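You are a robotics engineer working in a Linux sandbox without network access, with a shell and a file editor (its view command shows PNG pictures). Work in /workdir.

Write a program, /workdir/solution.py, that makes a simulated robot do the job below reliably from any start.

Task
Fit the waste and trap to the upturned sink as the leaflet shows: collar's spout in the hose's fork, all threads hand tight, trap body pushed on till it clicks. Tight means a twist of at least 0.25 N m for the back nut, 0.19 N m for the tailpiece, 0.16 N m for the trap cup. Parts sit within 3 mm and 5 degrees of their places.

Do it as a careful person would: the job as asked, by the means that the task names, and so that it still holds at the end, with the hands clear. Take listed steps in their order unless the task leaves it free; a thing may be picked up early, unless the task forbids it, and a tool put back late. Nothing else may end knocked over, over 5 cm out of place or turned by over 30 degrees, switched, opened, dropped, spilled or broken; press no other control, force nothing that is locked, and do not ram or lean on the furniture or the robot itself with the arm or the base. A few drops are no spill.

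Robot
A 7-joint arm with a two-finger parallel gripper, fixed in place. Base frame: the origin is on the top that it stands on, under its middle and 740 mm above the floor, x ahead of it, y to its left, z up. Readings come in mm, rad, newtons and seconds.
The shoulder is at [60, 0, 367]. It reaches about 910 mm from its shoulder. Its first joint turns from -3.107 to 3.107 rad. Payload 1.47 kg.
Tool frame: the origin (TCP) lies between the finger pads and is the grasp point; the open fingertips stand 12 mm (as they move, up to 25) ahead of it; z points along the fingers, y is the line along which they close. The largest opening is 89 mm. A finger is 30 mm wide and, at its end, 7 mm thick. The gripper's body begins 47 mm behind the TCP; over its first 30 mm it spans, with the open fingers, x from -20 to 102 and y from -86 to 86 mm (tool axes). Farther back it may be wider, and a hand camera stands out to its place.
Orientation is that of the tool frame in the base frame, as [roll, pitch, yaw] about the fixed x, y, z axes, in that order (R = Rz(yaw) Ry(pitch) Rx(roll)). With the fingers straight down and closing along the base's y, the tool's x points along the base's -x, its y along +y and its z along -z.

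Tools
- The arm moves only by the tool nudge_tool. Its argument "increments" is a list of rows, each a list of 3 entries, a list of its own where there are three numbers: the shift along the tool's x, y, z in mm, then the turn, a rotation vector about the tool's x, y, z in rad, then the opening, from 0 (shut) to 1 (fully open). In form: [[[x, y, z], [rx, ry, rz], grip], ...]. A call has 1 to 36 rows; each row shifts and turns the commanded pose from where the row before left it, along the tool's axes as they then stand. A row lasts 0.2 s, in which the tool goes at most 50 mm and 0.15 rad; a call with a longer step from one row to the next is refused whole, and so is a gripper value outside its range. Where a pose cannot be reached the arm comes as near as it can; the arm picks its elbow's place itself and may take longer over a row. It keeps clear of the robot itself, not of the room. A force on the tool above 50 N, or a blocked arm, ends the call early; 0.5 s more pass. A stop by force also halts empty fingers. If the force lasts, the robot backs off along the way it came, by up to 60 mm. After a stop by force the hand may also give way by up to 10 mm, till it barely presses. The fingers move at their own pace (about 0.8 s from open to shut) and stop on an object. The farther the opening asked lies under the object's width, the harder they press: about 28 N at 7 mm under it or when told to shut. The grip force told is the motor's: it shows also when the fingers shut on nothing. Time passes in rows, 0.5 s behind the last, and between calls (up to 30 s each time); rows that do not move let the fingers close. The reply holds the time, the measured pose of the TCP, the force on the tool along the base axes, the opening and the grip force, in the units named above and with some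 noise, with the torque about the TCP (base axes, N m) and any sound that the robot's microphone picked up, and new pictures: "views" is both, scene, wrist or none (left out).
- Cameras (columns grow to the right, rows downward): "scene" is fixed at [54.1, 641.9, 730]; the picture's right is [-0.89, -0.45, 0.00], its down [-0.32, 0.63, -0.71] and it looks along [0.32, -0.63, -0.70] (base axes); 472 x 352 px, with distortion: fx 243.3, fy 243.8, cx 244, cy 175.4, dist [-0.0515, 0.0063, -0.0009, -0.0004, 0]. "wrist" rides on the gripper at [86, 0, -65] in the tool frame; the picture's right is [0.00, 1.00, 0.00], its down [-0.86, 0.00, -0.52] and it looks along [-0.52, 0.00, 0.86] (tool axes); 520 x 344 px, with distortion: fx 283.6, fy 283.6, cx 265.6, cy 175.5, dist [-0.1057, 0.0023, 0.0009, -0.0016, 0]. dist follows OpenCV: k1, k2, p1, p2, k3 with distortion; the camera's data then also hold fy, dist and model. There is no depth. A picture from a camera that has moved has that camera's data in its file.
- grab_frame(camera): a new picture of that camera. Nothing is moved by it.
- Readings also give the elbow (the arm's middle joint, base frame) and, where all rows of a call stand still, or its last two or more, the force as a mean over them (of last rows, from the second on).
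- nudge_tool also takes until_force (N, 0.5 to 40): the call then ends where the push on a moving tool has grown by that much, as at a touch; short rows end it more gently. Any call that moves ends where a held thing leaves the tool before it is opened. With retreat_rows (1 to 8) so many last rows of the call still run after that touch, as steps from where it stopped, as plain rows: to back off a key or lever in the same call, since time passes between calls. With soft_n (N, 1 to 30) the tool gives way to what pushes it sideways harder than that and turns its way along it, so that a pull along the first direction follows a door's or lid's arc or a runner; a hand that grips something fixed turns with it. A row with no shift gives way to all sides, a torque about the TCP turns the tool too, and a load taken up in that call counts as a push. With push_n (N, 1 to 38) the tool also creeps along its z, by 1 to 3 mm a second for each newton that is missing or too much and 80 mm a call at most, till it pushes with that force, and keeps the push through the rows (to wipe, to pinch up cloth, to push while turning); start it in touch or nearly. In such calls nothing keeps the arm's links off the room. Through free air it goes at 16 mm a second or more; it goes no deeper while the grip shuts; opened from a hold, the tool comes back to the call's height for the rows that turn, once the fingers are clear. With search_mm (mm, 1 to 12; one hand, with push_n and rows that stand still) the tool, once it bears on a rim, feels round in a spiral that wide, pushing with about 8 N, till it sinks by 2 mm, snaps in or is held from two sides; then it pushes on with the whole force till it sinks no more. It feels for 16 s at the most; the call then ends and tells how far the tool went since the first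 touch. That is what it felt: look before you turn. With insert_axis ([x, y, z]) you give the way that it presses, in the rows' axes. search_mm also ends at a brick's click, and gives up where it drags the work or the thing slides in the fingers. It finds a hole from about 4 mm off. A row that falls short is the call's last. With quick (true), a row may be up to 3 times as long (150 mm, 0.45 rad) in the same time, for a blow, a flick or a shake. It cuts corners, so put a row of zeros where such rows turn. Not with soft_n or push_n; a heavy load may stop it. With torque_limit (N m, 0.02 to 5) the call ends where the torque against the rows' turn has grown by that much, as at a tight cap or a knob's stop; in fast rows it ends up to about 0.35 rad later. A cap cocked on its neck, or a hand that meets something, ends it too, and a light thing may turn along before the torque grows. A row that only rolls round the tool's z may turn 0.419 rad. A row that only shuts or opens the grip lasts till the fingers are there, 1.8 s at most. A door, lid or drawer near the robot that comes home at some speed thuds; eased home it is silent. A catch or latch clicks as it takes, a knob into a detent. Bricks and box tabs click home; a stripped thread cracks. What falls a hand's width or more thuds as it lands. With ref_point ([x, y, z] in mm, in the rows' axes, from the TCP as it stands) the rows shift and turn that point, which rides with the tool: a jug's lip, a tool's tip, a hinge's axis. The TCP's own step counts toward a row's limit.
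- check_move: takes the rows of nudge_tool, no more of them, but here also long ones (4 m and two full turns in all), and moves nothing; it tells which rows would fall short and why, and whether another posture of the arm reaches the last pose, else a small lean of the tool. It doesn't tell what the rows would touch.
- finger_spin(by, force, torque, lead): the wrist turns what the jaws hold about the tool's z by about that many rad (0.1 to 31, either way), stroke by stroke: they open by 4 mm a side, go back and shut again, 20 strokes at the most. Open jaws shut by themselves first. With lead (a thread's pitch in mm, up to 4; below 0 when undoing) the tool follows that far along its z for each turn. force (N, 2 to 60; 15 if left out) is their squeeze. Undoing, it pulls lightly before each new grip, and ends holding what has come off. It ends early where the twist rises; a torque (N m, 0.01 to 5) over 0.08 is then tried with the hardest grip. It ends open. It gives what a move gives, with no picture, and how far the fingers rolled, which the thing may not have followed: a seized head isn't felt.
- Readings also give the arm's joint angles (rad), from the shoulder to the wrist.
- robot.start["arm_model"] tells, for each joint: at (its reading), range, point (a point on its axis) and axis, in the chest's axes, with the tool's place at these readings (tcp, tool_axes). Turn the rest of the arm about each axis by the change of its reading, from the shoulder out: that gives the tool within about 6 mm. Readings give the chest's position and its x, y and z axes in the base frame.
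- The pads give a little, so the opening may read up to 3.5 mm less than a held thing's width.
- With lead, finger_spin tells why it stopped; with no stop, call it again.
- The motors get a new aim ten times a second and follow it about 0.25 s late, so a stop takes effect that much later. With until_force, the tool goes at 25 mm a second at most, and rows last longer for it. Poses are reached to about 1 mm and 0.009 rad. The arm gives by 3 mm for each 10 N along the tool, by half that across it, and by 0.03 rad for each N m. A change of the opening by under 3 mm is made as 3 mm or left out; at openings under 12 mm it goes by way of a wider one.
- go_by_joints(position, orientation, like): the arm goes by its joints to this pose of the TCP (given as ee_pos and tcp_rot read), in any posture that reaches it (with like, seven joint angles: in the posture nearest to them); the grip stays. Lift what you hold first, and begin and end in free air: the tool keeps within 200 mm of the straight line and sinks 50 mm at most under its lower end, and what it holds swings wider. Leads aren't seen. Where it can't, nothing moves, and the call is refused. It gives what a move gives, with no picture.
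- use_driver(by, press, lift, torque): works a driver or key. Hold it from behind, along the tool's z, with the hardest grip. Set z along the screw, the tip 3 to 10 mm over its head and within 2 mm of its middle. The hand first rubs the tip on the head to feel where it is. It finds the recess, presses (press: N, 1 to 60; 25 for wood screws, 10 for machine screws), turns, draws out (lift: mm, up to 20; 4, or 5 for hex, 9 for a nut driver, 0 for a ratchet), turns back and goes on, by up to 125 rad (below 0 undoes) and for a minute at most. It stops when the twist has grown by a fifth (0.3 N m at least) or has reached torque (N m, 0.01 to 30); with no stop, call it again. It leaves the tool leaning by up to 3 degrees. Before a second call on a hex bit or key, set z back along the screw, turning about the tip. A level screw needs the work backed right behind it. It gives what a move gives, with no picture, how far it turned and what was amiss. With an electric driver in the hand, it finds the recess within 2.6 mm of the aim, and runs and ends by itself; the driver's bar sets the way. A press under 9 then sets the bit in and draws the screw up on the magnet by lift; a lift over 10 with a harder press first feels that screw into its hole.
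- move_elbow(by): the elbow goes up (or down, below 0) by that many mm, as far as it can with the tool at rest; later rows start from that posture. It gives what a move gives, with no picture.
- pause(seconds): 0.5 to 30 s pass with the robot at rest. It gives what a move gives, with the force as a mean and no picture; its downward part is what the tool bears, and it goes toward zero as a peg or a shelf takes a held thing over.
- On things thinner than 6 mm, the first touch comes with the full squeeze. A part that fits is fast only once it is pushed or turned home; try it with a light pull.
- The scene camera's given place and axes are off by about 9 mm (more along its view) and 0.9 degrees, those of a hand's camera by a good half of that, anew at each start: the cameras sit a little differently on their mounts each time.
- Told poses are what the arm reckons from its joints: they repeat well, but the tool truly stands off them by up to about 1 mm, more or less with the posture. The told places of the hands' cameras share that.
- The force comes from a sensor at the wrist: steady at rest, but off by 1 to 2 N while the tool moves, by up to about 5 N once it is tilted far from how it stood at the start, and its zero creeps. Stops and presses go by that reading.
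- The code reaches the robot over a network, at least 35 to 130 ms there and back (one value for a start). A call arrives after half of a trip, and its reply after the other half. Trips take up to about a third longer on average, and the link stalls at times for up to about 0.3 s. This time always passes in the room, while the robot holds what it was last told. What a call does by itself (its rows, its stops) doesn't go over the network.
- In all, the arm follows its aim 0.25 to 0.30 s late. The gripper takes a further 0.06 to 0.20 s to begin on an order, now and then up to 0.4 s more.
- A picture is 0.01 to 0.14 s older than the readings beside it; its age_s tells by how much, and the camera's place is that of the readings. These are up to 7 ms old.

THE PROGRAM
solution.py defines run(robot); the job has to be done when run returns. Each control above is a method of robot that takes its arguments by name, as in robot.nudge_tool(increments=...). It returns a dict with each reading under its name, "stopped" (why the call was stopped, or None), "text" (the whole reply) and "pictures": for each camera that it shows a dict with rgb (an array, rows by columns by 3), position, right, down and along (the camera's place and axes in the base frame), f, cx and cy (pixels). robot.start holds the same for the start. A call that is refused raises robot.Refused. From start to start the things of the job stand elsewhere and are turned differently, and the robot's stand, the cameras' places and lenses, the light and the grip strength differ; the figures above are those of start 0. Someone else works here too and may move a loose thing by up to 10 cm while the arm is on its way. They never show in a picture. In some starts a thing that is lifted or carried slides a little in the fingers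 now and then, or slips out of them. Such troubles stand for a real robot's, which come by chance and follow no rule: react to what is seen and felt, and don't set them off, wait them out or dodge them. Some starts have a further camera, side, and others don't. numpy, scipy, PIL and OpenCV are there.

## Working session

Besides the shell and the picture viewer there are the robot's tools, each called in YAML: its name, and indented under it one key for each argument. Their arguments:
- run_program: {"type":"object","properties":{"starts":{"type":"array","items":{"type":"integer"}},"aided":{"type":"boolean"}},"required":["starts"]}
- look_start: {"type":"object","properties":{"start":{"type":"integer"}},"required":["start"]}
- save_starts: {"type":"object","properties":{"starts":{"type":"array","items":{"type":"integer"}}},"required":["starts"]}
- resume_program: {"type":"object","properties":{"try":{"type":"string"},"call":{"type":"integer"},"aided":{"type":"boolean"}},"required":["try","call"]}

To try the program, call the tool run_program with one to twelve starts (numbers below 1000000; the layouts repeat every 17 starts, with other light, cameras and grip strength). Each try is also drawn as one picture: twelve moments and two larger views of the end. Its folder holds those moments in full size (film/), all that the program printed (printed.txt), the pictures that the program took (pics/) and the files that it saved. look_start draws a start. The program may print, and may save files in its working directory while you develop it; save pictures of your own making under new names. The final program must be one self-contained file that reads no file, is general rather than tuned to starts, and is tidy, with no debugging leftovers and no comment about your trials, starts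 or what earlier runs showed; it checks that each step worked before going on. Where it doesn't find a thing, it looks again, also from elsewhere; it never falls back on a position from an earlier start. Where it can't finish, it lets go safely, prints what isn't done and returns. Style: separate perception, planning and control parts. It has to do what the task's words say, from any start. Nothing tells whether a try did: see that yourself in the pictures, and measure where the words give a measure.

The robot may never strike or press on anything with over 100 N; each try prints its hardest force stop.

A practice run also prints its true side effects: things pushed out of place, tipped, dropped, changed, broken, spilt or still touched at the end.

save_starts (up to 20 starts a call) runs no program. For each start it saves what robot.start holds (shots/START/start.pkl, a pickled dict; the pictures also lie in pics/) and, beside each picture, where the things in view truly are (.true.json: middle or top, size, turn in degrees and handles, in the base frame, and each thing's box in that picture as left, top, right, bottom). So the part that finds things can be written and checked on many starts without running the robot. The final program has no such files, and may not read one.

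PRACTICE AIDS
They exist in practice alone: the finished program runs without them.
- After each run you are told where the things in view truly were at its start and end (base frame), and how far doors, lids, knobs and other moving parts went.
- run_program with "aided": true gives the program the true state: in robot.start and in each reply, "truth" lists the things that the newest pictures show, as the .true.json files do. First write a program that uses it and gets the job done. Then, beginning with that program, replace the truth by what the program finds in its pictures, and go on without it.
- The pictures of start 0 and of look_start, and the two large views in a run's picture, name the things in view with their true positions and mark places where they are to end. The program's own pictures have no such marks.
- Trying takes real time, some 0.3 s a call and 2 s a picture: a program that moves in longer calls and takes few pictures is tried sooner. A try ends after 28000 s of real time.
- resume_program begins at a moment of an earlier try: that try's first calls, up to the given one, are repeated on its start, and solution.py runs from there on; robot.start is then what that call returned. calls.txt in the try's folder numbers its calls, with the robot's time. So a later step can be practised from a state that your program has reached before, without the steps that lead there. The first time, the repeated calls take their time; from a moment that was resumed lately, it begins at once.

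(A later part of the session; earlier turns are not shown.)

```bash
cd /workdir && cat src/h_control.py src/i_scout.py src/j_fitter.py
```

```text
# ======================================================================================
# Control
# ======================================================================================

class Setback(Exception):
    """A step did not go as planned, and can be tried again."""


class Arm:
    """The robot's controls in terms of poses, with the newest readings."""

    def __init__(self, robot):
        self.robot, self.reading = robot, robot.start
        self.asked_opening = FULLY_OPEN
        self.told_mount = self.mount = inverse(self.pose) @ told_place(robot.start['pictures']['wrist'])
        self.balls = hand_balls(FULLY_OPEN)

    @property
    def pose(self):
        return make_pose(Rotation.from_euler('xyz', self.reading['tcp_rot']).as_matrix(), self.reading['ee_pos'])

    @property
    def joints(self):
        return np.array(self.reading['joint angles'], float)

    @property
    def opening(self):
        return float(self.reading['width'])

    def heard_click(self):
        return any('heard' in line and ('snap' in line or 'click' in line) for line in self.reading['text'].split('\n'))

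    def row(self, offset=(0, 0, 0), rotvec=(0, 0, 0)):
        return [[float(v) for v in offset], [float(v) for v in rotvec], float(self.asked_opening / FULLY_OPEN)]

    def call(self, control, **arguments):
        """Works a control; tells whether something stopped it."""
        try:
            self.reading = getattr(self.robot, control)(**arguments)
        except self.robot.Refused as refusal:
            raise Setback(f'{control} was refused: {refusal}')
        return bool(self.reading['stopped'])

    def nudge(self, rows, views='none', **options):
        return any(self.call('nudge_tool', increments=rows[first:first + 36], views=views, **options)
                   for first in range(0, len(rows), 36))

    def move(self, target, step=25.0, **options):
        """A straight move of the tool; tells whether something stopped it."""
        relative = inverse(self.pose) @ target
        offset, rotvec = relative[:3, 3], rotvec_of(relative)
        count = int(np.ceil(max(np.linalg.norm(offset) / step, np.linalg.norm(rotvec) / 0.12, 1)))
        rows = [self.row(offset @ turn(rotvec * i / count)[:3, :3] / count, rotvec / count) for i in range(count)]
        return self.nudge(rows, **options)

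    def go(self, target):
        """A straight move through free air, which has to arrive."""
        self.move(target, 20.0)
        if self.off(target) > 0.25:
            self.move(target)
        if self.off(target) > 2:
            raise Setback(f'the tool did not get where it was sent ({self.reading["stopped"]})')

    def off(self, target):
        relative = inverse(target) @ self.pose
        return np.linalg.norm(relative[:3, 3]) + 30 * np.linalg.norm(rotvec_of(relative))

    def feel(self, target, force, step=4.0):
        """A slow straight move that ends at a touch; tells how far short of the target it ended."""
        self.move(target, step, until_force=force)
        return np.linalg.norm(self.pose[:3, 3] - target[:3, 3])

    def feel_down(self, depth, force, step=2.0):
        return self.feel(shift(-Z * depth) @ self.pose, force, step)

    def feel_for_hole(self, force):
        """Feels around on a rim till the held part sinks in."""
        self.nudge([self.row()], push_n=force, search_mm=4, insert_axis=(-Z @ self.pose[:3, :3]).tolist())

    def back_off(self, offset):
        """Moves the tool by an offset in the base frame, as far as it goes freely."""
        self.move(shift(offset) @ self.pose, 5.0, until_force=15)

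    def set_opening(self, opening):
        self.asked_opening = float(np.clip(opening, 0, FULLY_OPEN))
        self.nudge([self.row()])

    def swing_to(self, joints):
        """A joint move in short legs, so that the arm keeps to the planned line."""
        count = int(np.ceil(np.max(np.abs(joints - self.joints) / [0.7, 0.6, 0.8, 0.8, 1.5, 1.2, 3.2])))
        legs = np.linspace(self.joints, joints, count + 1)[1:]
        for leg, pose in zip(legs, tool_poses(legs)):
            if self.call('go_by_joints', position=pose[:3, 3].tolist(), like=leg.tolist(),
                         orientation=Rotation.from_matrix(pose[:3, :3]).as_euler('xyz').tolist()):
                raise Setback(f'the arm was stopped on its way ({self.reading["stopped"]})')

    def travel(self, joints, solids):
        """Goes to a posture by a way that keeps the arm, the hand and what it holds clear of the solids."""
        path = plan_path(self.joints, joints, self.balls, solids)
        if path is None:
            raise Setback('there is no free way for the arm')
        for posture in path:
            self.swing_to(posture)

    def look(self):
        self.nudge([self.row()], views='wrist')
        return View(self.reading['pictures']['wrist'], self.mount, self.pose, self.opening)

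    def roll_to(self, angle):
        """Turns the empty hand about its axis till the last joint reads that angle."""
        count = int(abs(angle - self.joints[6]) / 0.4) + 1
        self.nudge([self.row(rotvec=Z * (angle - self.joints[6]) / count)] * count)

    def turn_part(self, grasp, angle, push):
        """Turns the held part clockwise about its own axis, pressing it on."""
        count = int(angle / 0.14)
        step = inverse(grasp.pose) @ turn(-Z * angle / count) @ grasp.pose
        return self.nudge([self.row(step[:3, 3], rotvec_of(step))] * count, push_n=push, torque_limit=0.3)

    def twist(self):
        """The torque with which the hand turns what it holds clockwise, as a mean of a few readings."""
        readings = []
        for _ in range(3):
            self.nudge([self.row()])
            readings.append(-self.pose[:3, 2] @ self.reading['torque'])
        return np.mean(readings)


# ======================================================================================
# The job
# ======================================================================================

SURE, LIKELY = 0.1, 0.04
SEARCH_ORDER = [BODY, TAILPIECE, COLLAR, CUP, NUT, WASHER, SEAL, DIP_TUBE]


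class Scout:
    """Takes the hand camera to where things can be seen, and keeps the bench's record."""

    def __init__(self, arm):
        self.arm, self.bench = arm, None
        self.rng = np.random.default_rng(0)

    def look(self):
        view = self.arm.look()
        read_colours(view, self.bench.sink)
        return view

    def look_from(self, postures, solids):
        views = []
        for joints in postures:
            self.arm.travel(joints, solids)
            views.append(self.look())
        return views

    def look_at(self, targets, distance, apart):
        solids = self.bench.solids() + [Solid(self.bench.sink, [UNSEEN])]
        return self.look_from(plan_views(targets, distance, self.arm.joints, solids, apart), solids)

    def sink_guesses(self):
        """Where the sink may be, by the scene camera, and then by the hand camera looking around."""
        yield from match_sink(View(self.arm.robot.start['pictures']['scene']))
        for heading in (0.5, -0.5, 1.2):
            lookout = turn(Z * heading) @ shift((380, 0, 480)) @ tool_down(np.pi)
            self.arm.swing_to(solve_joints(lookout[None])[0][0])
            yield from match_sink(self.arm.look())[:1]

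    def find_sink(self):
        for guess in self.sink_guesses():
            try:
                return self.measure_sink(guess)
            except Setback as setback:
                print(f'looking for the sink: {setback}')
        raise Setback('the sink was not found')

    def measure_sink(self, guess):
        """Measures the sink and the camera's mount: from afar, then turning the hand right above the waste."""
        arm, self.bench = self.arm, Bench(guess)
        arm.mount = arm.told_mount
        views = self.look_at([apply(guess, (-20, 0, 150))], 330, 0.6)
        if not views:
            raise Setback('the camera cannot be brought there')
        self.bench.sink, weights = match_sink(views[0])[0], [0.3]
        for height, rolls in ((None, ()), (110, (-2.1, 0, 2.1)), (45, (2.4, 0.8, -0.8, -2.4))):
            if rolls:
                self.bench.posture = plan_station(self.bench)
                if self.bench.posture is None:
                    raise Setback('it is out of reach')
                postures = plan_orbit(self.bench, apply(self.bench.sink, Z * (WASTE_TOP + height)), rolls)
                views += self.look_from(postures, self.bench.solids())
                weights += [1 if height < 50 else 0.5] * len(rolls)
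            self.bench.sink, arm.mount, shares = calibrate(views, weights, self.bench.sink, arm.told_mount, arm.mount)
            if np.median(shares) < 0.6:
                raise Setback('its waste and pad are not where they should be')

    def search(self, parts, views, middle, reach):
        """Records those of the parts that show in the views within reach of the middle; returns them."""
        bench, found = self.bench, []
        region = grid_points(middle * (1, 1, 0) - (reach, reach, -2), middle * (1, 1, 0) + (reach, reach, 340), 6.0)
        region = region[heights_above(bench.sink, region) < 85]
        for part in parts:
            bench.loose.pop(part, None)
        for solid in bench.parts():
            discount(views, solid)
        for least in (0.15, LIKELY):
            for part in [part for part in SEARCH_ORDER if part in parts and part not in found]:
                sighting = best_fit(part, rough_poses(part, views, region, bench.sink, self.rng), views, bench.blockers(part))
                if sighting.score > least:
                    bench.loose[part] = sighting.pose
                    discount(views, part.solid(sighting.pose))
                    found.append(part)
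        return found

    def survey(self, parts, middle):
        """Looks over the part of the bench around a point."""
        corners = np.array([(-60, -80, 0), (60, -80, 0), (60, 80, 0), (-60, 80, 0)]) @ self.bench.sink[:3, :3].T
        return self.search(parts, self.look_at(middle + corners, 390, 0.45), middle, 300)

    def examine(self, part):
        """Measures a part from close by, where it was last seen or near there; tells whether it shows."""
        pose = self.bench.loose[part]
        views = self.look_at([part.middle(pose)] * 2, 215, 0.7)
        sighting = best_fit(part, [pose], views, self.bench.blockers(part))
        if sighting.score > SURE:
            self.bench.loose[part] = sighting.pose
            return True
        self.search([part], views, part.middle(pose), 150)
        return part in self.bench.loose and apart(part, self.bench.loose[part], pose) < 25

    def find(self, part, hint=None):
        """The pose of a loose part. It is sought where it was last seen, on its board, and then all over the bench."""
        bench = self.bench
        side = 1 if part in (BODY, DIP_TUBE, CUP) else -1
        haunts = [] if hint is None else [hint]
        haunts += list(apply(bench.sink, [(350 * side, -20, 30), (0, 0, 100), (-350 * side, -20, 30), (500 * side, 120, 30),
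                                          (200 * side, 220, 30)]))
        for middle in [None] + haunts:
            if middle is not None:
                company = [other for other in PARTS if other not in bench.fitted and other not in bench.loose
                           and (other in (BODY, DIP_TUBE, CUP)) == (side > 0)]
                self.survey(company, middle)
            for _ in range(3):
                if part in bench.loose and self.examine(part):
                    return bench.loose[part]
            bench.loose.pop(part, None)
        raise Setback('it is nowhere to be seen')

    def recheck(self, part, pose):
        """The part's pose as seen from where the hand hovers over it."""
        sighting = best_fit(part, [pose], [self.look()], self.bench.blockers(part), Slack(np.eye(3), (2, 2, 1), (0.03,) * 3))
        if sighting.score < LIKELY or apart(part, sighting.pose, pose) > 6:
            raise Setback('it has moved')
        return sighting.pose

    def in_hand(self, part, grasp):
        """The grasp as it really is: the part may have shifted and tilted between the pads."""
        view, tool = self.look(), self.arm.pose
        slack = Slack(tool[:3, :3], (5, 2 if part is SEAL else 0.7, 5), (0.1 if part is SEAL else 0.02, 0.2, 0.1))
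        blockers, pad = self.bench.blockers(part), Z * (fingertip(grasp.width) - 8)
        sighting = best_fit(part, [tool @ inverse(grasp.pose)], [view], blockers, slack)
        if sighting.score < 0.15:
            slips = [shift(pad + (x, 0, z)) @ turn(Y * tilt) @ shift(-pad)
                     for x, z, tilt in product((-4, 0, 4), (0, 4, 8), (-0.25, 0, 0.25))]
            sighting = best_fit(part, [tool @ slip @ inverse(grasp.pose) for slip in slips], [view], blockers, slack)
        if sighting.score < 0:
            raise Setback('it does not show between the fingers')
        return grasp._replace(pose=inverse(sighting.pose) @ tool)

    def inspect(self, part):
        """The part's pose on the stack, seen from two sides; None if it is not at its seat."""
        bench, seat = self.bench, self.bench.seat(part)
        top = max(bench.entry(part)[2], part.seat + part.height)
        rolls = np.array([1.57, -1.57]) * (1 if self.arm.joints[6] > 0 else -1)
        views = self.look_from(plan_orbit(bench, (*seat[:2, 3], top + 50), rolls), bench.solids(part))
        sighting = best_fit(part, [seat], views, bench.blockers(part), Slack(np.eye(3), (2, 2, 3), (0.03, 0.03, 0.1)))
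        error = inverse(seat) @ sighting.pose
        turned = np.linalg.norm(rotvec_of(error)[:2 if part.round else 3])
        seated = sighting.score > 0 and np.linalg.norm(error[:3, 3]) < 3 and turned < np.radians(4)
        return sighting.pose if seated else None


class Fitter:
    """Takes the parts one by one and fits them."""

    def __init__(self, arm, scout):
        self.arm, self.scout, self.bench = arm, scout, scout.bench
        self.held, self.way_back = None, None

    def fit(self, part):
        """Fits a part, trying again after setbacks; tells whether it is done."""
        tried, hint = [], None
        for _ in range(8):
            try:
                picking = plan_picking(self.bench, part, self.scout.find(part, hint), tried)
                if picking is None:
                    raise Setback('the hand cannot get at it')
                hint = part.middle(picking.pose)
                grasp = self.pick(part, picking, tried)
                if self.put(part, grasp):
                    return True
            except Setback as setback:
                print(f'{part.name}: {setback}')
                hint = self.recover(part, hint)
        return False

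    def check_grip(self, grasp):
        if abs(self.arm.opening - grasp.width) > 4:
            raise Setback(f'the fingers hold {self.arm.opening:.0f} mm, not {grasp.width:.0f}')

    def pick(self, part, picking, tried):
        """Takes the part and lifts it; returns the grasp as it really is."""
        arm, grasp = self.arm, picking.grasp
        arm.travel(picking.joints, self.bench.solids())
        arm.set_opening(opening_for(grasp.width))
        self.bench.loose[part] = self.scout.recheck(part, picking.pose)
        tool = self.bench.loose[part] @ grasp.pose
        tried.append(tool)
        arm.go(tool @ shift(-45 * Z))
        if arm.feel(tool, 6) > 3:
            raise Setback('the fingers met something on the way down')
        arm.set_opening(0)
        self.check_grip(grasp)
        self.held, self.way_back = part, (arm.pose, arm.joints, self.bench.loose.pop(part))
        arm.balls = carried_balls(part, grasp)
        if arm.feel(shift(25 * Z) @ arm.pose, 20, 5) > 5:
            raise Setback('it does not come free')
        arm.move(shift(Z * (LIFT - 25)) @ arm.pose, 15)
        self.check_grip(grasp)
        return self.scout.in_hand(part, grasp)

    def let_go(self, width):
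        arm = self.arm
        arm.set_opening(opening_for(width))
        self.held, arm.balls = None, hand_balls(FULLY_OPEN)

    def withdraw(self):
        arm = self.arm
        arm.back_off(-30 * arm.pose[:3, 2])
        arm.move(arm.pose @ shift(-Z * (HOVER - 30)))

    def put(self, part, grasp):
        """Brings the held part to its place; tells whether that was its seat, and it is now fitted."""
        placing = plan_placing(self.bench, part, grasp)
        if placing is None:
            raise Setback('it cannot be put down as it is held')
        place = placing.place
        self.arm.travel(placing.joints, self.bench.solids())
        grasp = self.lower(part, grasp, place)
        if not grasp.final:
            pose = self.arm.pose @ inverse(grasp.pose)
            self.let_go(grasp.width)
            self.bench.loose[part] = pose
            self.withdraw()
            return False
        if part in THREADS:
            self.screw_on(part, grasp)
        elif part is BODY:
            self.push_home(grasp)
        self.let_go(grasp.width)
        self.bench.loose[part] = self.bench.seat(part)
        self.withdraw()
        pose = self.scout.inspect(part)
        if pose is None:
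            raise Setback('it does not sit in its place')
        self.bench.fitted[part] = pose
        del self.bench.loose[part]
        return True

    def height(self, grasp):
        return (self.arm.pose @ inverse(grasp.pose))[2, 3]

    def lower(self, part, grasp, place):
        """Lowers the held part by touch till it rests in place, or on the start of its thread or catch."""
        arm, level = self.arm, place.pose[2, 3]
        if place.on_stack:
            level += THREADS[part].travel if part in THREADS else 16 * (part is BODY)
        for _ in range(3):
            self.check_grip(grasp)
            grasp = self.scout.in_hand(part, grasp)
            tool = place.pose @ grasp.pose
            arm.go(shift(Z * (place.rise - 12)) @ tool)
            arm.feel_down(self.height(grasp) - level + 6, 4)
            if place.on_stack and self.height(grasp) > level + 3:
                arm.feel_for_hole(8)
                if self.height(grasp) > level + 3:
                    arm.feel_down(self.height(grasp) - level + 6, 6)
            if self.height(grasp) < level + (3 if place.on_stack else 15):
                return grasp
            arm.back_off(Z * (place.pose[2, 3] + place.rise - self.height(grasp)))
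        raise Setback('it does not go into its place')

    def push_home(self, grasp):
        """Pushes the trap body onto the tailpiece till it clicks."""
        for force in (36, 40):
            self.arm.feel_down(self.height(grasp) - BODY.seat + 16, force, 1.5)
            if self.arm.heard_click():
                return
        raise Setback('it did not click')

    def screw_on(self, part, grasp):
        """Starts the thread with the part as it is held, then spins it down and tightens it."""
        arm, thread = self.arm, THREADS[part]
        before, angle = self.height(grasp), min(5.0, 2.7 - arm.joints[6])
        arm.turn_part(grasp, angle, 4)
        if before - self.height(grasp) < 0.4 * PITCH * angle / (2 * np.pi):
            raise Setback('its thread does not take')
        level = self.height(grasp)
        self.let_go(grasp.width)
        heading = np.arctan2(arm.pose[1, 0], arm.pose[0, 0])
        hold = HOLDS[part][0]
        arm.go(shift((*self.bench.seat(part)[:2, 3], level)) @ hold_pose(hold, heading))
        for _ in range(5):
            if arm.call('finger_spin', by=12, force=15, torque=0.12, lead=PITCH) or 'twist' in arm.reading['text']:
                break
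        self.tighten(hold.width, thread.twist)

    def tighten(self, width, wanted):
        """Turns the part in small steps till the wrist feels the wanted twist."""
        arm = self.arm
        for _ in range(3):
            arm.set_opening(opening_for(width))
            arm.roll_to(-1.0)
            rest = arm.twist()
            arm.set_opening(0)
            twist = 0
            while arm.joints[6] < 2.0:
                angle = 0.05 if twist > 0.08 else 0.15
                arm.nudge([arm.row(Z * PITCH * angle / (2 * np.pi), Z * angle)])
                twist = arm.twist() - rest
                if twist > wanted:
                    return
        raise Setback('it does not come tight')

    def recover(self, part, hint):
        """Frees the hand after a setback; returns where the part should be sought."""
        arm = self.arm
        try:
            if self.held and arm.opening < 4:
                self.held, hint = None, arm.pose[:3, 3] * (1, 1, 0) + 60 * Z
            if self.held:
                tool, joints, pose = self.way_back
                if arm.off(tool) > 10:
                    arm.back_off(40 * Z)
                    arm.travel(solve_joints((shift(40 * Z) @ tool)[None], joints)[0][0], self.bench.solids())
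                    arm.feel(shift(-3 * Z) @ tool, 4)
                self.bench.loose[part] = pose
            self.let_go(arm.opening)
            self.withdraw()
        except Setback as setback:
            print(f'{part.name}: {setback}')
        return hint


def run(robot):
    arm = Arm(robot)
    scout, left = Scout(arm), list(PARTS)
    try:
        scout.find_sink()
        fitter = Fitter(arm, scout)
        while left and fitter.fit(left[0]):
            print(f'{left.pop(0).name}: fitted')
    except Setback as setback:
        print(setback)
    print('not done: ' + ', '.join(part.name for part in left) if left else 'The waste and trap are fitted.')
```

```bash
cd /workdir; cat dev/tail_dbg.py dev/dbg.py dev/build.py; ls dev runs
```

```text
import pickle,time,traceback
np.set_printoptions(precision=1,suppress=True,linewidth=200)
LOG=open('log.txt','w'); SHOTS=[]; G={}
def log(*a): print('%5.0f'%G['arm'].reading['clock'] if 'arm' in G else '',*a,file=LOG,flush=True)
def _terr(part,pose):
    t={t['name']:t for t in G.get('truth') or []}.get(part.name)
    if not t or pose is None: return ''
    tilt=np.degrees(angle_between(pose[:3,2],Z)); tt=t['tilt']
    if part in REVERSIBLE: tilt,tt=min(tilt,180-tilt),min(tt,180-tt)
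    return 'err %s tilt %.1f/%s'%(part.middle(pose)-t['centre'],tilt,tt)+('' if part.round else ' yaw %.1f/%s'%(np.degrees(np.arctan2(pose[1,0],pose[0,0])),t['yaw']))+' true %s'%t['centre']
_call=Arm.call
def call(self,control,**k):
    G['arm']=self; G['n']=G.get('n',0)+1
    r=_call(self,control,**k); L=self.reading
    if L.get('truth'): G['truth']=L['truth']
    keep=[l for l in L['text'].split('\n') if not l.startswith(('clock','ee_pos','tcp_rot','ft_force','torque:','width','gripper_force','joint','elbow','chest','mean force','wrist','scene'))]
    o={a:b for a,b in k.items() if a not in('increments','views','position','orientation','like','insert_axis')}
    if o or keep and any(keep) and k.get('views')!='wrist': log('   #%d'%G['n'],control,o,np.array(L['ee_pos']),'F',L['ft_force'],'T',L['torque'],'w',L['width'],'|'.join(keep).replace('the force on the tool changed by as much as was asked; the commanded pose now lies on the row\'s line, as far along as the tool got','TOUCH')[:260])
    return r
Arm.call=call
_look=Arm.look
def look(self):
    v=_look(self); v.n=len(SHOTS); p=dict(self.reading['pictures']['wrist']); p['rgb']=None
    SHOTS.append(dict(call=G['n'],png=cv2.imencode('.png',v.rgb.astype(np.uint8))[1],pic=p,tool=v.tool,w=v.opening,mount=self.mount,truth=self.reading.get('truth'))); return v
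Arm.look=look
FITS=[]
_best=best_fit
def best_fit(part,guesses,views,blockers,slack=LOOSE):
    import sys
    t=time.time(); s=_best(part,guesses,views,blockers,slack); who=sys._getframe(1).f_code.co_name
    log('  %d:%s'%(len(FITS),who),part.name,'%.2f'%s.score,_terr(part,s.pose),'(%d guesses, %.1fs)'%(len(guesses),time.time()-t) if len(guesses)!=1 else 'moved %s %s'%((part.middle(s.pose)-part.middle(guesses[0]))@slack.axes,np.degrees(rotvec_of(s.pose@inverse(guesses[0]))@slack.axes)))
    FITS.append(dict(who=who,part=part.name,pose=s.pose,score=s.score,guess=guesses[0] if len(guesses) else None,views=[v.n for v in views],slack=tuple(slack),sink=G['scout'].bench.sink,others={p.name:q for p,q in {**G['scout'].bench.loose,**G['scout'].bench.fitted}.items()})); return s
_cal=calibrate
def calibrate(*a):
    r=_cal(*a); d=inverse(a[3])@r[1]; log('cal',r[0][:2,3].round(2).tolist(),'%.2f'%np.degrees(rotvec_of(r[0]))[2],d[:3,3],np.degrees(rotvec_of(d)).round(2).tolist(),np.round(r[2],2).tolist()); return r
_pp=plan_picking
def plan_picking(bench,part,pose,tried):
    t=time.time(); k=_pp(bench,part,pose,tried)
    log('PICK #%d'%G['n'],part.name,k and 'final %s w %s lean %.0f tilt %.0f cost %.1f'%(k.grasp.final,k.grasp.width,np.degrees(angle_between(k.grasp.pose[:3,2],-Z)),np.degrees(angle_between((k.pose@k.grasp.pose)[:3,2],-Z)),k.cost),k and k.joints,'%.1fs'%(time.time()-t)); return k
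_si=Scout.__init__
def si(self,arm): G['scout']=self; _si(self,arm)
Scout.__init__=si
_tw=Arm.twist
def tw(self):
    r=_tw(self); log('   twist %.3f j7 %.2f'%(r,self.joints[6]),'F',self.reading['ft_force']); return r
Arm.twist=tw
_print=print
def print(*a,**k):
    _print(*a,**k)
    if 'file' not in k: log('>>>',*a)
_run=run
def run(robot):
    t=time.time()
    try: _run(robot)
    except Exception: _print(traceback.format_exc()[-900:]); log(traceback.format_exc())
    _print('calls',G['n'],'pics',len(SHOTS),'clock %.0f real %.0f'%(G['arm'].reading['clock'],time.time()-t))
    pickle.dump(dict(shots=SHOTS,fits=FITS),open('dbg.pkl','wb'))
from data import *
def run_dir(r): return glob.glob(f'/workdir/runs/{r}*')[0]
def dbg(r):
    D=pickle.load(open(run_dir(r)+'/dbg.pkl','rb'))
    def view(n,sink=None):
        s=D['shots'][n]; p=dict(s['pic']); p['rgb']=cv2.imdecode(s['png'],1); v=View(p,s['mount'],s['tool'],s['w']); v.n=n; v.truth=s['truth']
        if sink is not None: read_colours(v,sink)
        return v
    D['view']=view
    def fit(i):
        f=D['fits'][i]; b=Bench(f['sink']); b.loose={BYNAME[n]:p for n,p in f['others'].items()}; p=BYNAME[f['part']]
        return f,p,[view(n,f['sink']) for n in f['views']],b.blockers(p)
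    D['fit']=fit
    return D
if __name__=='__main__':
    # dbg.py RUN shots 1 2 3 | dbg.py RUN fits 4 5
    ims=[]; mode=sys.argv[2]; D=dbg(sys.argv[1])
    for a in sys.argv[3:]:
        if ':' in a: r,a=a.split(':'); D=dbg(r)
        i=int(a)
        if mode=='shots': ims.append(label(bgr(D['view'](i)),'%d #%d'%(i,D['shots'][i]['call'])))
        else:
            f,p,V,_=D['fit'](i)
            for v in V[:2]: ims.append(label(draw(v,p,f['pose'],size=390),'%d %s %.2f s%d'%(i,f['who'],f['score'],v.n)))
    grid(ims,3 if mode=='shots' else 4)
import sys,glob
# build.py [tail]  -> solution.py ; dev/lib.py (no tail)
src=''.join(open(f).read() for f in sorted(glob.glob('/workdir/src/*.py'))).rstrip()+'\n'
open('/workdir/dev/lib.py','w').write(src)
if len(sys.argv)>1 and sys.argv[1]=='lib': sys.exit()
for t in sys.argv[1:]: src+='\n\n'+open(f'/workdir/dev/tail_{t}.py').read()
open('/workdir/solution.py','w').write(src)
dev:
base0.py
build.py
close.py
corr35.npy
data.py
dbg.py
exp_lib.py
fitdim.py
lib.py
m1.py
m2.py
m3.py
m4.py
m5.py
m6.py
m7.py
meas.py
pics.py
sheet.py
t1.py
t10.py
t11.py
t12.py
t13.py
t14.py
t15.py
t16.py
t17.py
t18.py
t19.py
t2.py
t20.py
t21.py
t22.py
t3.py
t4.py
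t5.py
t6.py
t7.py
t8.py
t9.py
tail_dbg.py
tail_survey.py
tail_x.py

runs:
002_start0
003_start12
005_start35
006_start35
007_start13
007_start35
008_start35
009_start35
010_start35
011_start35
012_start35
013_start35
014_start35
015_start35
016_start35
017_start35
018_start35
019_start28
020_start0
020_start10
021_start1
021_start11
021_start12
021_start13
021_start2
021_start3
021_start4
021_start5
021_start6
021_start7
021_start8
021_start9
022_start14
022_start15
022_start16
022_start17
022_start21
022_start23
022_start30
022_start32
023_start21
024_start21
025_start1
026_start1
```

```bash
cd /workdir && cat dev/data.py; OMP_NUM_THREADS=1 python3 dev/dbg.py 026 fits 39 41 42 49 66 72 80 2>&1 | tail -3; grep -v twist runs/026_start1/log.txt | cut -c1-200 | grep -E "in_hand|inspect|recheck|>>>"
```

```text
import sys,glob,pickle,time; sys.path.insert(0,'/workdir/dev')
from lib import *
np.set_printoptions(precision=2,suppress=True,linewidth=170)
SURVEYS={int(f.split('start')[1].split('/')[0]):f for f in sorted(glob.glob('/workdir/runs/02[012]_*/views.pkl'))}
def load(s):
    import gc; gc.collect()
    D=pickle.load(open(SURVEYS[s],'rb'))
    for v in D['views']: v['v']=View(v['pic'],D['mount'],v['tool'],v['w'])
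    D['get']=lambda *tags:[v['v'] for v in D['views'] if v['tag'] in tags]
    return D
def grid(ims,cols,fn='/workdir/v/a.png'):
    ims=list(ims)
    while len(ims)%cols: ims.append(ims[0]*0)
    cv2.imwrite(fn,np.vstack([np.hstack(ims[i:i+cols]) for i in range(0,len(ims),cols)]))
def bgr(v): return np.ascontiguousarray(v.rgb[...,::-1]).astype(np.uint8)
def label(im,t): cv2.putText(im,str(t),(4,16),0,.5,(0,255,0),1,cv2.LINE_AA); return im
BYNAME={p.name:p for p in PARTS}
def draw(v,part,pose,S=None,size=260,col=(0,255,0)):
    P,_,_,b=outline(part,apply(inverse(pose),v.eye)); u=v.project(apply(pose,P))
    m=(u.min(0)+u.max(0))/2; h=(u.max(0)-u.min(0)).max()/2+10; S=size/2/h
    im=cv2.warpAffine(bgr(v),np.array([[S,0,size/2-S*m[0]],[0,S,size/2-S*m[1]]]),(size,size),flags=cv2.INTER_CUBIC)
    for p,k in zip(size/2+(u-m)*S,b): cv2.circle(im,tuple(map(int,np.round(p))),1,col if k else (255,0,255),-1)
    return im
def err(part,pose,t):
    c=part.middle(pose); tilt=np.degrees(angle_between(pose[:3,2],Z))
    if part in (SEAL,WASHER,NUT,DIP_TUBE): tilt=min(tilt,180-tilt); tt=min(t['tilt'],180-t['tilt'])
    else: tt=t['tilt']
    yaw=0 if part.round else (np.degrees(np.arctan2(pose[1,0],pose[0,0]))-t['yaw']+180)%360-180
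    return np.r_[c-t['centre'],tilt-tt,yaw]
   68   6:recheck waste seal 0.33 err [-0.5  0.3 -0.1] tilt 9.5/10 true [344.0, -81.0, 27.0] moved [ 0.1 -0.2  0.1] [0.4 0.  0. ]
   79   7:in_hand waste seal 0.13 err [-0.1 -0.7  0.3] tilt 8.3/9 true [344.0, -80.0, 117.0] moved [ 0.6  0.2 -1.6] [-0.9 -0.  -0. ]
   79   8:in_hand waste seal 0.13 err [-0.2 -0.7  0.1] tilt 8.3/9 true [344.0, -80.0, 117.0] (27 guesses, 1.3s)
   85   9:in_hand waste seal 0.13 err [-0.2 -0.   0.8] tilt 0.7/1 true [340.0, 260.0, 223.0] moved [ 0.4 -0.1 -0.4] [ 0.2  0.8 -0. ]
   85   10:in_hand waste seal 0.13 err [-0.2 -0.1  0.7] tilt 0.6/1 true [340.0, 260.0, 223.0] (27 guesses, 0.7s)
  102   11:inspect waste seal 0.29 err [-0.4 -0.6  0.8] tilt 0.6/0 true [341.0, 260.0, 142.0] moved [ 0.9 -0.3  0.8] [-0.6  0.1 -0. ]
  102 >>> waste seal: fitted
  118   13:recheck overflow collar 0.12 err [-0.3  0.5  0.2] tilt 0.4/0 yaw -116.1/-116.0 true [500.0, -169.0, 29.0] moved [ 0.1 -0.1  0.1] [-0.3 -0.8  0.4]
  129   14:in_hand overflow collar 0.03 err [-0.1  0.4  0.5] tilt 0.9/0 yaw -115.9/-116.0 true [500.0, -169.0, 119.0] moved [ 0.5  0.1 -0.3] [ 0.3 -0.  -0.2]
  129   15:in_hand overflow collar 0.04 err [-0.1  0.4  0.4] tilt 0.9/0 yaw -115.8/-116.0 true [500.0, -169.0, 119.0] (27 guesses, 1.3s)
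  137   16:in_hand overflow collar 0.08 err [ 0.2 -0.5  0.2] tilt 0.3/1 yaw 88.7/89.0 true [340.0, 274.0, 230.0] moved [ 0.5  0.2 -0.1] [-0.1 -0.1  1.2]
  137   17:in_hand overflow collar 0.08 err [ 0.2 -0.5  0.2] tilt 0.3/1 yaw 88.7/89.0 true [340.0, 274.0, 230.0] (27 guesses, 1.4s)
  160   18:inspect overflow collar 0.09 err [-0.3 -0.7 -0.2] tilt 0.3/0 yaw 90.7/91.0 true [340.0, 274.0, 157.0] moved [ 0.   0.2 -0.2] [-0.3 -0.1  0.5]
  160 >>> overflow collar: fitted
  171   20:recheck fibre washer 0.28 err [-0.3  0.8  0. ] tilt 1.1/0 true [451.0, -43.0, 28.0] moved [-0.4  0.2 -0.3] [-0.3  0.4 -0. ]
  182   21:in_hand fibre washer 0.21 err [-0.3 -0.3  0.3] tilt 1.3/0 true [451.0, -42.0, 118.0] moved [ 0.3 -0.  -1. ] [ 0.9 -0.7  0.2]
  186   22:in_hand fibre washer 0.24 err [-0.5 -1.2  0.4] tilt 0.5/1 true [340.0, 261.0, 221.0] moved [ 0.1 -0.1  0.1] [0.5 0.1 0.1]
  206   23:inspect fibre washer 0.21 err [ 0.1  0.1 -0. ] tilt 1.0/0 true [340.0, 261.0, 170.0] moved [ 0.4  1.3 -0. ] [-0.9  0.5  0. ]
  206 >>> fibre washer: fitted
  218   25:recheck back nut 0.19 err [ 0.4 -0.2  0.7] tilt 0.5/0 true [263.0, -51.0, 25.0] moved [-0.1 -0.2 -0.1] [-0.1 -0.1  0. ]
  228   26:in_hand back nut 0.09 err [ 0.9 -0.6  1.3] tilt 1.0/0 true [262.0, -51.0, 115.0] moved [-0.7  0.2  0.6] [ 0.3 -1.  -1.6]
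  228   27:in_hand back nut 0.10 err [ 0.8 -0.6  1.2] tilt 1.1/0 true [262.0, -51.0, 115.0] (27 guesses, 1.1s)
  236   28:in_hand back nut 0.13 err [1.3 0.2 1.5] tilt 0.5/1 true [339.0, 152.0, 179.0] moved [ 0.7  0.1 -0.6] [-0.   0.5  0.2]
  236   29:in_hand back nut 0.13 err [0.9 0.  1.3] tilt 0.3/1 true [339.0, 152.0, 179.0] (27 guesses, 1.4s)
  259   31:recheck back nut 0.19 err [-0.5 -1.  -0.4] tilt 0.8/0 true [340.0, 152.0, 139.0] moved [-0.2 -0.2 -0.9] [-0.1  0.4 -0. ]
  269   32:in_hand back nut 0.14 err [-0.5 -0.4  0.3] tilt 1.0/0 true [340.0, 151.0, 229.0] moved [-0.   0.2  0.5] [-0.1 -0.3 -0. ]
  269   33:in_hand back nut 0.14 err [-0.5 -0.5  0.2] tilt 1.1/0 true [340.0, 151.0, 229.0] (27 guesses, 1.1s)
  274   34:in_hand back nut 0.08 err [ 0.9 -0.5  0.4] tilt 0.1/1 true [339.0, 260.0, 226.0] moved [-0.  -0.1 -0.2] [-0.1  0.2 -0. ]
  274   35:in_hand back nut 0.08 err [ 0.9 -0.5  0.4] tilt 0.0/1 true [339.0, 260.0, 226.0] (27 guesses, 1.3s)
  412   36:inspect back nut 0.12 err [-0.7 -0.5  0.4] tilt 0.6/0 true [340.0, 260.0, 179.0] moved [-0.4 -0.3  0.4] [ 0.6  0.1 -0. ]
  412 >>> back nut: fitted
  427   38:recheck tailpiece 0.15 err [-0.5  0.4 -0. ] tilt 0.2/0 true [389.0, -215.0, 33.0] moved [-0.2 -0.3 -0.1] [-0.2  0.1  0. ]
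  438   39:in_hand tailpiece 0.02 err [-0.9 -0.3  0.9] tilt 0.7/0 true [390.0, -214.0, 123.0] moved [ 0.8  0.  -0.3] [-0.4  0.   0. ]
  438   40:in_hand tailpiece 0.02 err [-1.  -0.2  0.9] tilt 0.7/0 true [390.0, -214.0, 123.0] (27 guesses, 1.8s)
  446   41:in_hand tailpiece 0.01 err [ 0.  -0.1  0.1] tilt 0.5/0 true [340.0, 260.0, 252.0] moved [-0.1 -0.1  0.2] [ 0.5  0.3 -0.1]
  446   42:in_hand tailpiece 0.03 err [ 4.6  0.7 -2.4] tilt 2.2/0 true [340.0, 260.0, 252.0] (27 guesses, 1.9s)
  596   43:inspect tailpiece 0.10 err [-0.3 -0.3 -0.4] tilt 0.1/0 true [340.0, 260.0, 221.0] moved [ 0.  -0.1 -0.4] [-0.1  0.1  0. ]
  596 >>> tailpiece: fitted
  628   48:recheck trap body 0.27 err [-0.7 -0.5 -0.6] tilt 1.0/0 yaw 90.6/90.0 true [365.0, 595.0, 60.0] moved [-0.3 -0.2 -0.1] [-0.3  0.3  0.2]
  639   49:in_hand trap body -0.06 err [-0.4 -0.4 -0.9] tilt 0.6/0 yaw 89.9/90.0 true [365.0, 595.0, 150.0] moved [ 0.3  0.5 -0.5] [-0.2  0.4  0.7]
  639   50:in_hand trap body -0.06 err [-0.4 -0.4 -0.9] tilt 0.6/0 yaw 89.9/90.0 true [365.0, 595.0, 150.0] (27 guesses, 2.4s)
  639 >>> trap body: it does not show between the fingers
  667   52:recheck trap body 0.19 err [-0.  -0.1 -0.6] tilt 0.5/0 yaw 90.0/90.0 true [365.0, 595.0, 60.0] moved [ 0.6 -0.1 -0.1] [-0.3 -0.8 -0.3]
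  678   53:in_hand trap body 0.04 err [0.1 0.6 0.1] tilt 0.7/0 yaw 89.4/89.0 true [365.0, 595.0, 150.0] moved [ 0.6  0.4 -0.1] [-0.9  0.4  0.3]
  678   54:in_hand trap body 0.04 err [0.1 0.6 0.1] tilt 0.7/0 yaw 89.4/89.0 true [365.0, 595.0, 150.0] (27 guesses, 1.6s)
  685   55:in_hand trap body 0.11 err [-0.2  0.6  0.1] tilt 0.2/1 yaw 90.1/90.0 true [340.0, 294.0, 317.0] moved [-0.1 -0.1 -0. ] [ 0.2 -0.1 -0. ]
  685   56:in_hand trap body 0.11 err [-0.2  0.6  0.1] tilt 0.2/1 yaw 90.1/90.0 true [340.0, 294.0, 317.0] (27 guesses, 1.5s)
  707   57:inspect trap body 0.12 err [-0.4 -0.3 -0.7] tilt 0.4/0 yaw 90.4/90.0 true [340.0, 295.0, 276.0] moved [-0.1  0.1 -0.5] [-0.   0.4  0.3]
  707 >>> trap body: fitted
  720   59:recheck dip tube 0.23 err [-0.8 -0.5 -1.3] tilt 0.4/0 true [468.0, 564.0, 54.0] moved [-0.1  0.2  0.1] [ 0.1 -0.  -0. ]
  730   60:in_hand dip tube 0.14 err [-1.2 -0.2 -0.7] tilt 0.3/0 true [468.0, 564.0, 144.0] moved [-0.3  0.2 -0.4] [-0.4 -0.1 -0. ]
  730   61:in_hand dip tube 0.14 err [-1.2 -0.2 -0.7] tilt 0.2/0 true [468.0, 564.0, 144.0] (27 guesses, 0.8s)
  737   62:in_hand dip tube 0.17 err [-0.5  0.2  0.1] tilt 0.2/1 true [341.0, 260.0, 376.0] moved [ 0.7 -0.1 -0.8] [-0.1 -0.4 -0. ]
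  759   63:inspect dip tube 0.07 err [ 0.3  0.3 -0.8] tilt 1.4/0 true [340.0, 261.0, 294.0] moved [ 0.1  1.5 -0.8] [ 0.7 -1.1 -0. ]
  759 >>> dip tube: fitted
  774   65:recheck trap cup 0.10 err [-0.2 -1.  -2.3] tilt 2.6/0 true [257.0, 633.0, 44.0] moved [0.3 0.1 0.8] [-0.2 -1.4  0. ]
  785   66:in_hand trap cup -0.06 err [-0.4 -0.1 -1. ] tilt 3.0/0 true [256.0, 632.0, 134.0] moved [ 1.1  0.  -1.7] [ 0.6 -0.3  0.1]
  785   67:in_hand trap cup -0.06 err [-0.4 -0.1 -1. ] tilt 3.0/0 true [256.0, 632.0, 134.0] (27 guesses, 1.1s)
  785 >>> trap cup: it does not show between the fingers
  813   69:recheck trap cup 0.26 err [-0.3  0.2 -1.7] tilt 1.6/0 true [256.0, 632.0, 44.0] moved [-0.1  0.2  1. ] [-0.7  1.8  0. ]
  824   70:in_hand trap cup 0.10 err [ 0.9  0.3 -0.3] tilt 3.0/0 true [255.0, 633.0, 134.0] moved [-0.1  0.1 -0.8] [-0.4 -1.5 -0.3]
  824   71:in_hand trap cup 0.10 err [ 0.9  0.3 -0.2] tilt 3.0/0 true [255.0, 633.0, 134.0] (27 guesses, 1.0s)
  833   72:in_hand trap cup -0.02 err [-0.8 -0.1  0.3] tilt 0.5/3 true [341.0, 260.0, 363.0] moved [ 0.1  0.1 -0.4] [ 0.2 -0.5  0.2]
  833   73:in_hand trap cup -0.02 err [-0.8 -0.1  0.3] tilt 0.5/3 true [341.0, 260.0, 363.0] (27 guesses, 0.6s)
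  833 >>> trap cup: it does not show between the fingers
  862   75:recheck trap cup 0.18 err [-0.7  0.1 -2.1] tilt 1.5/0 true [255.0, 633.0, 44.0] moved [-0.3  0.5  0.7] [-1.1  0.5 -0. ]
  872   76:in_hand trap cup -0.00 err [0.4 1.2 0.2] tilt 3.5/0 true [255.0, 633.0, 133.0] moved [ 0.2  0.3 -0.4] [-0.3 -2.  -0.2]
  872   77:in_hand trap cup 0.01 err [0.4 1.2 0.2] tilt 3.5/0 true [255.0, 633.0, 133.0] (27 guesses, 0.6s)
  880   78:in_hand trap cup 0.01 err [-1.   0.6  0.1] tilt 0.4/3 true [341.0, 259.0, 363.0] moved [ 0.1  0.1 -0.3] [0.3 0.  0.3]
  880   79:in_hand trap cup 0.01 err [-1.   0.6  0.1] tilt 0.4/3 true [341.0, 259.0, 363.0] (27 guesses, 0.6s)
  996   80:inspect trap cup 0.02 err [-0.8 -0.2 -0.3] tilt 1.9/0 true [340.0, 260.0, 317.0] moved [-0.9 -0.   0.2] [-1.8 -0.4 -0. ]
  996 >>> trap cup: fitted
  996 >>> The waste and trap are fitted.
```

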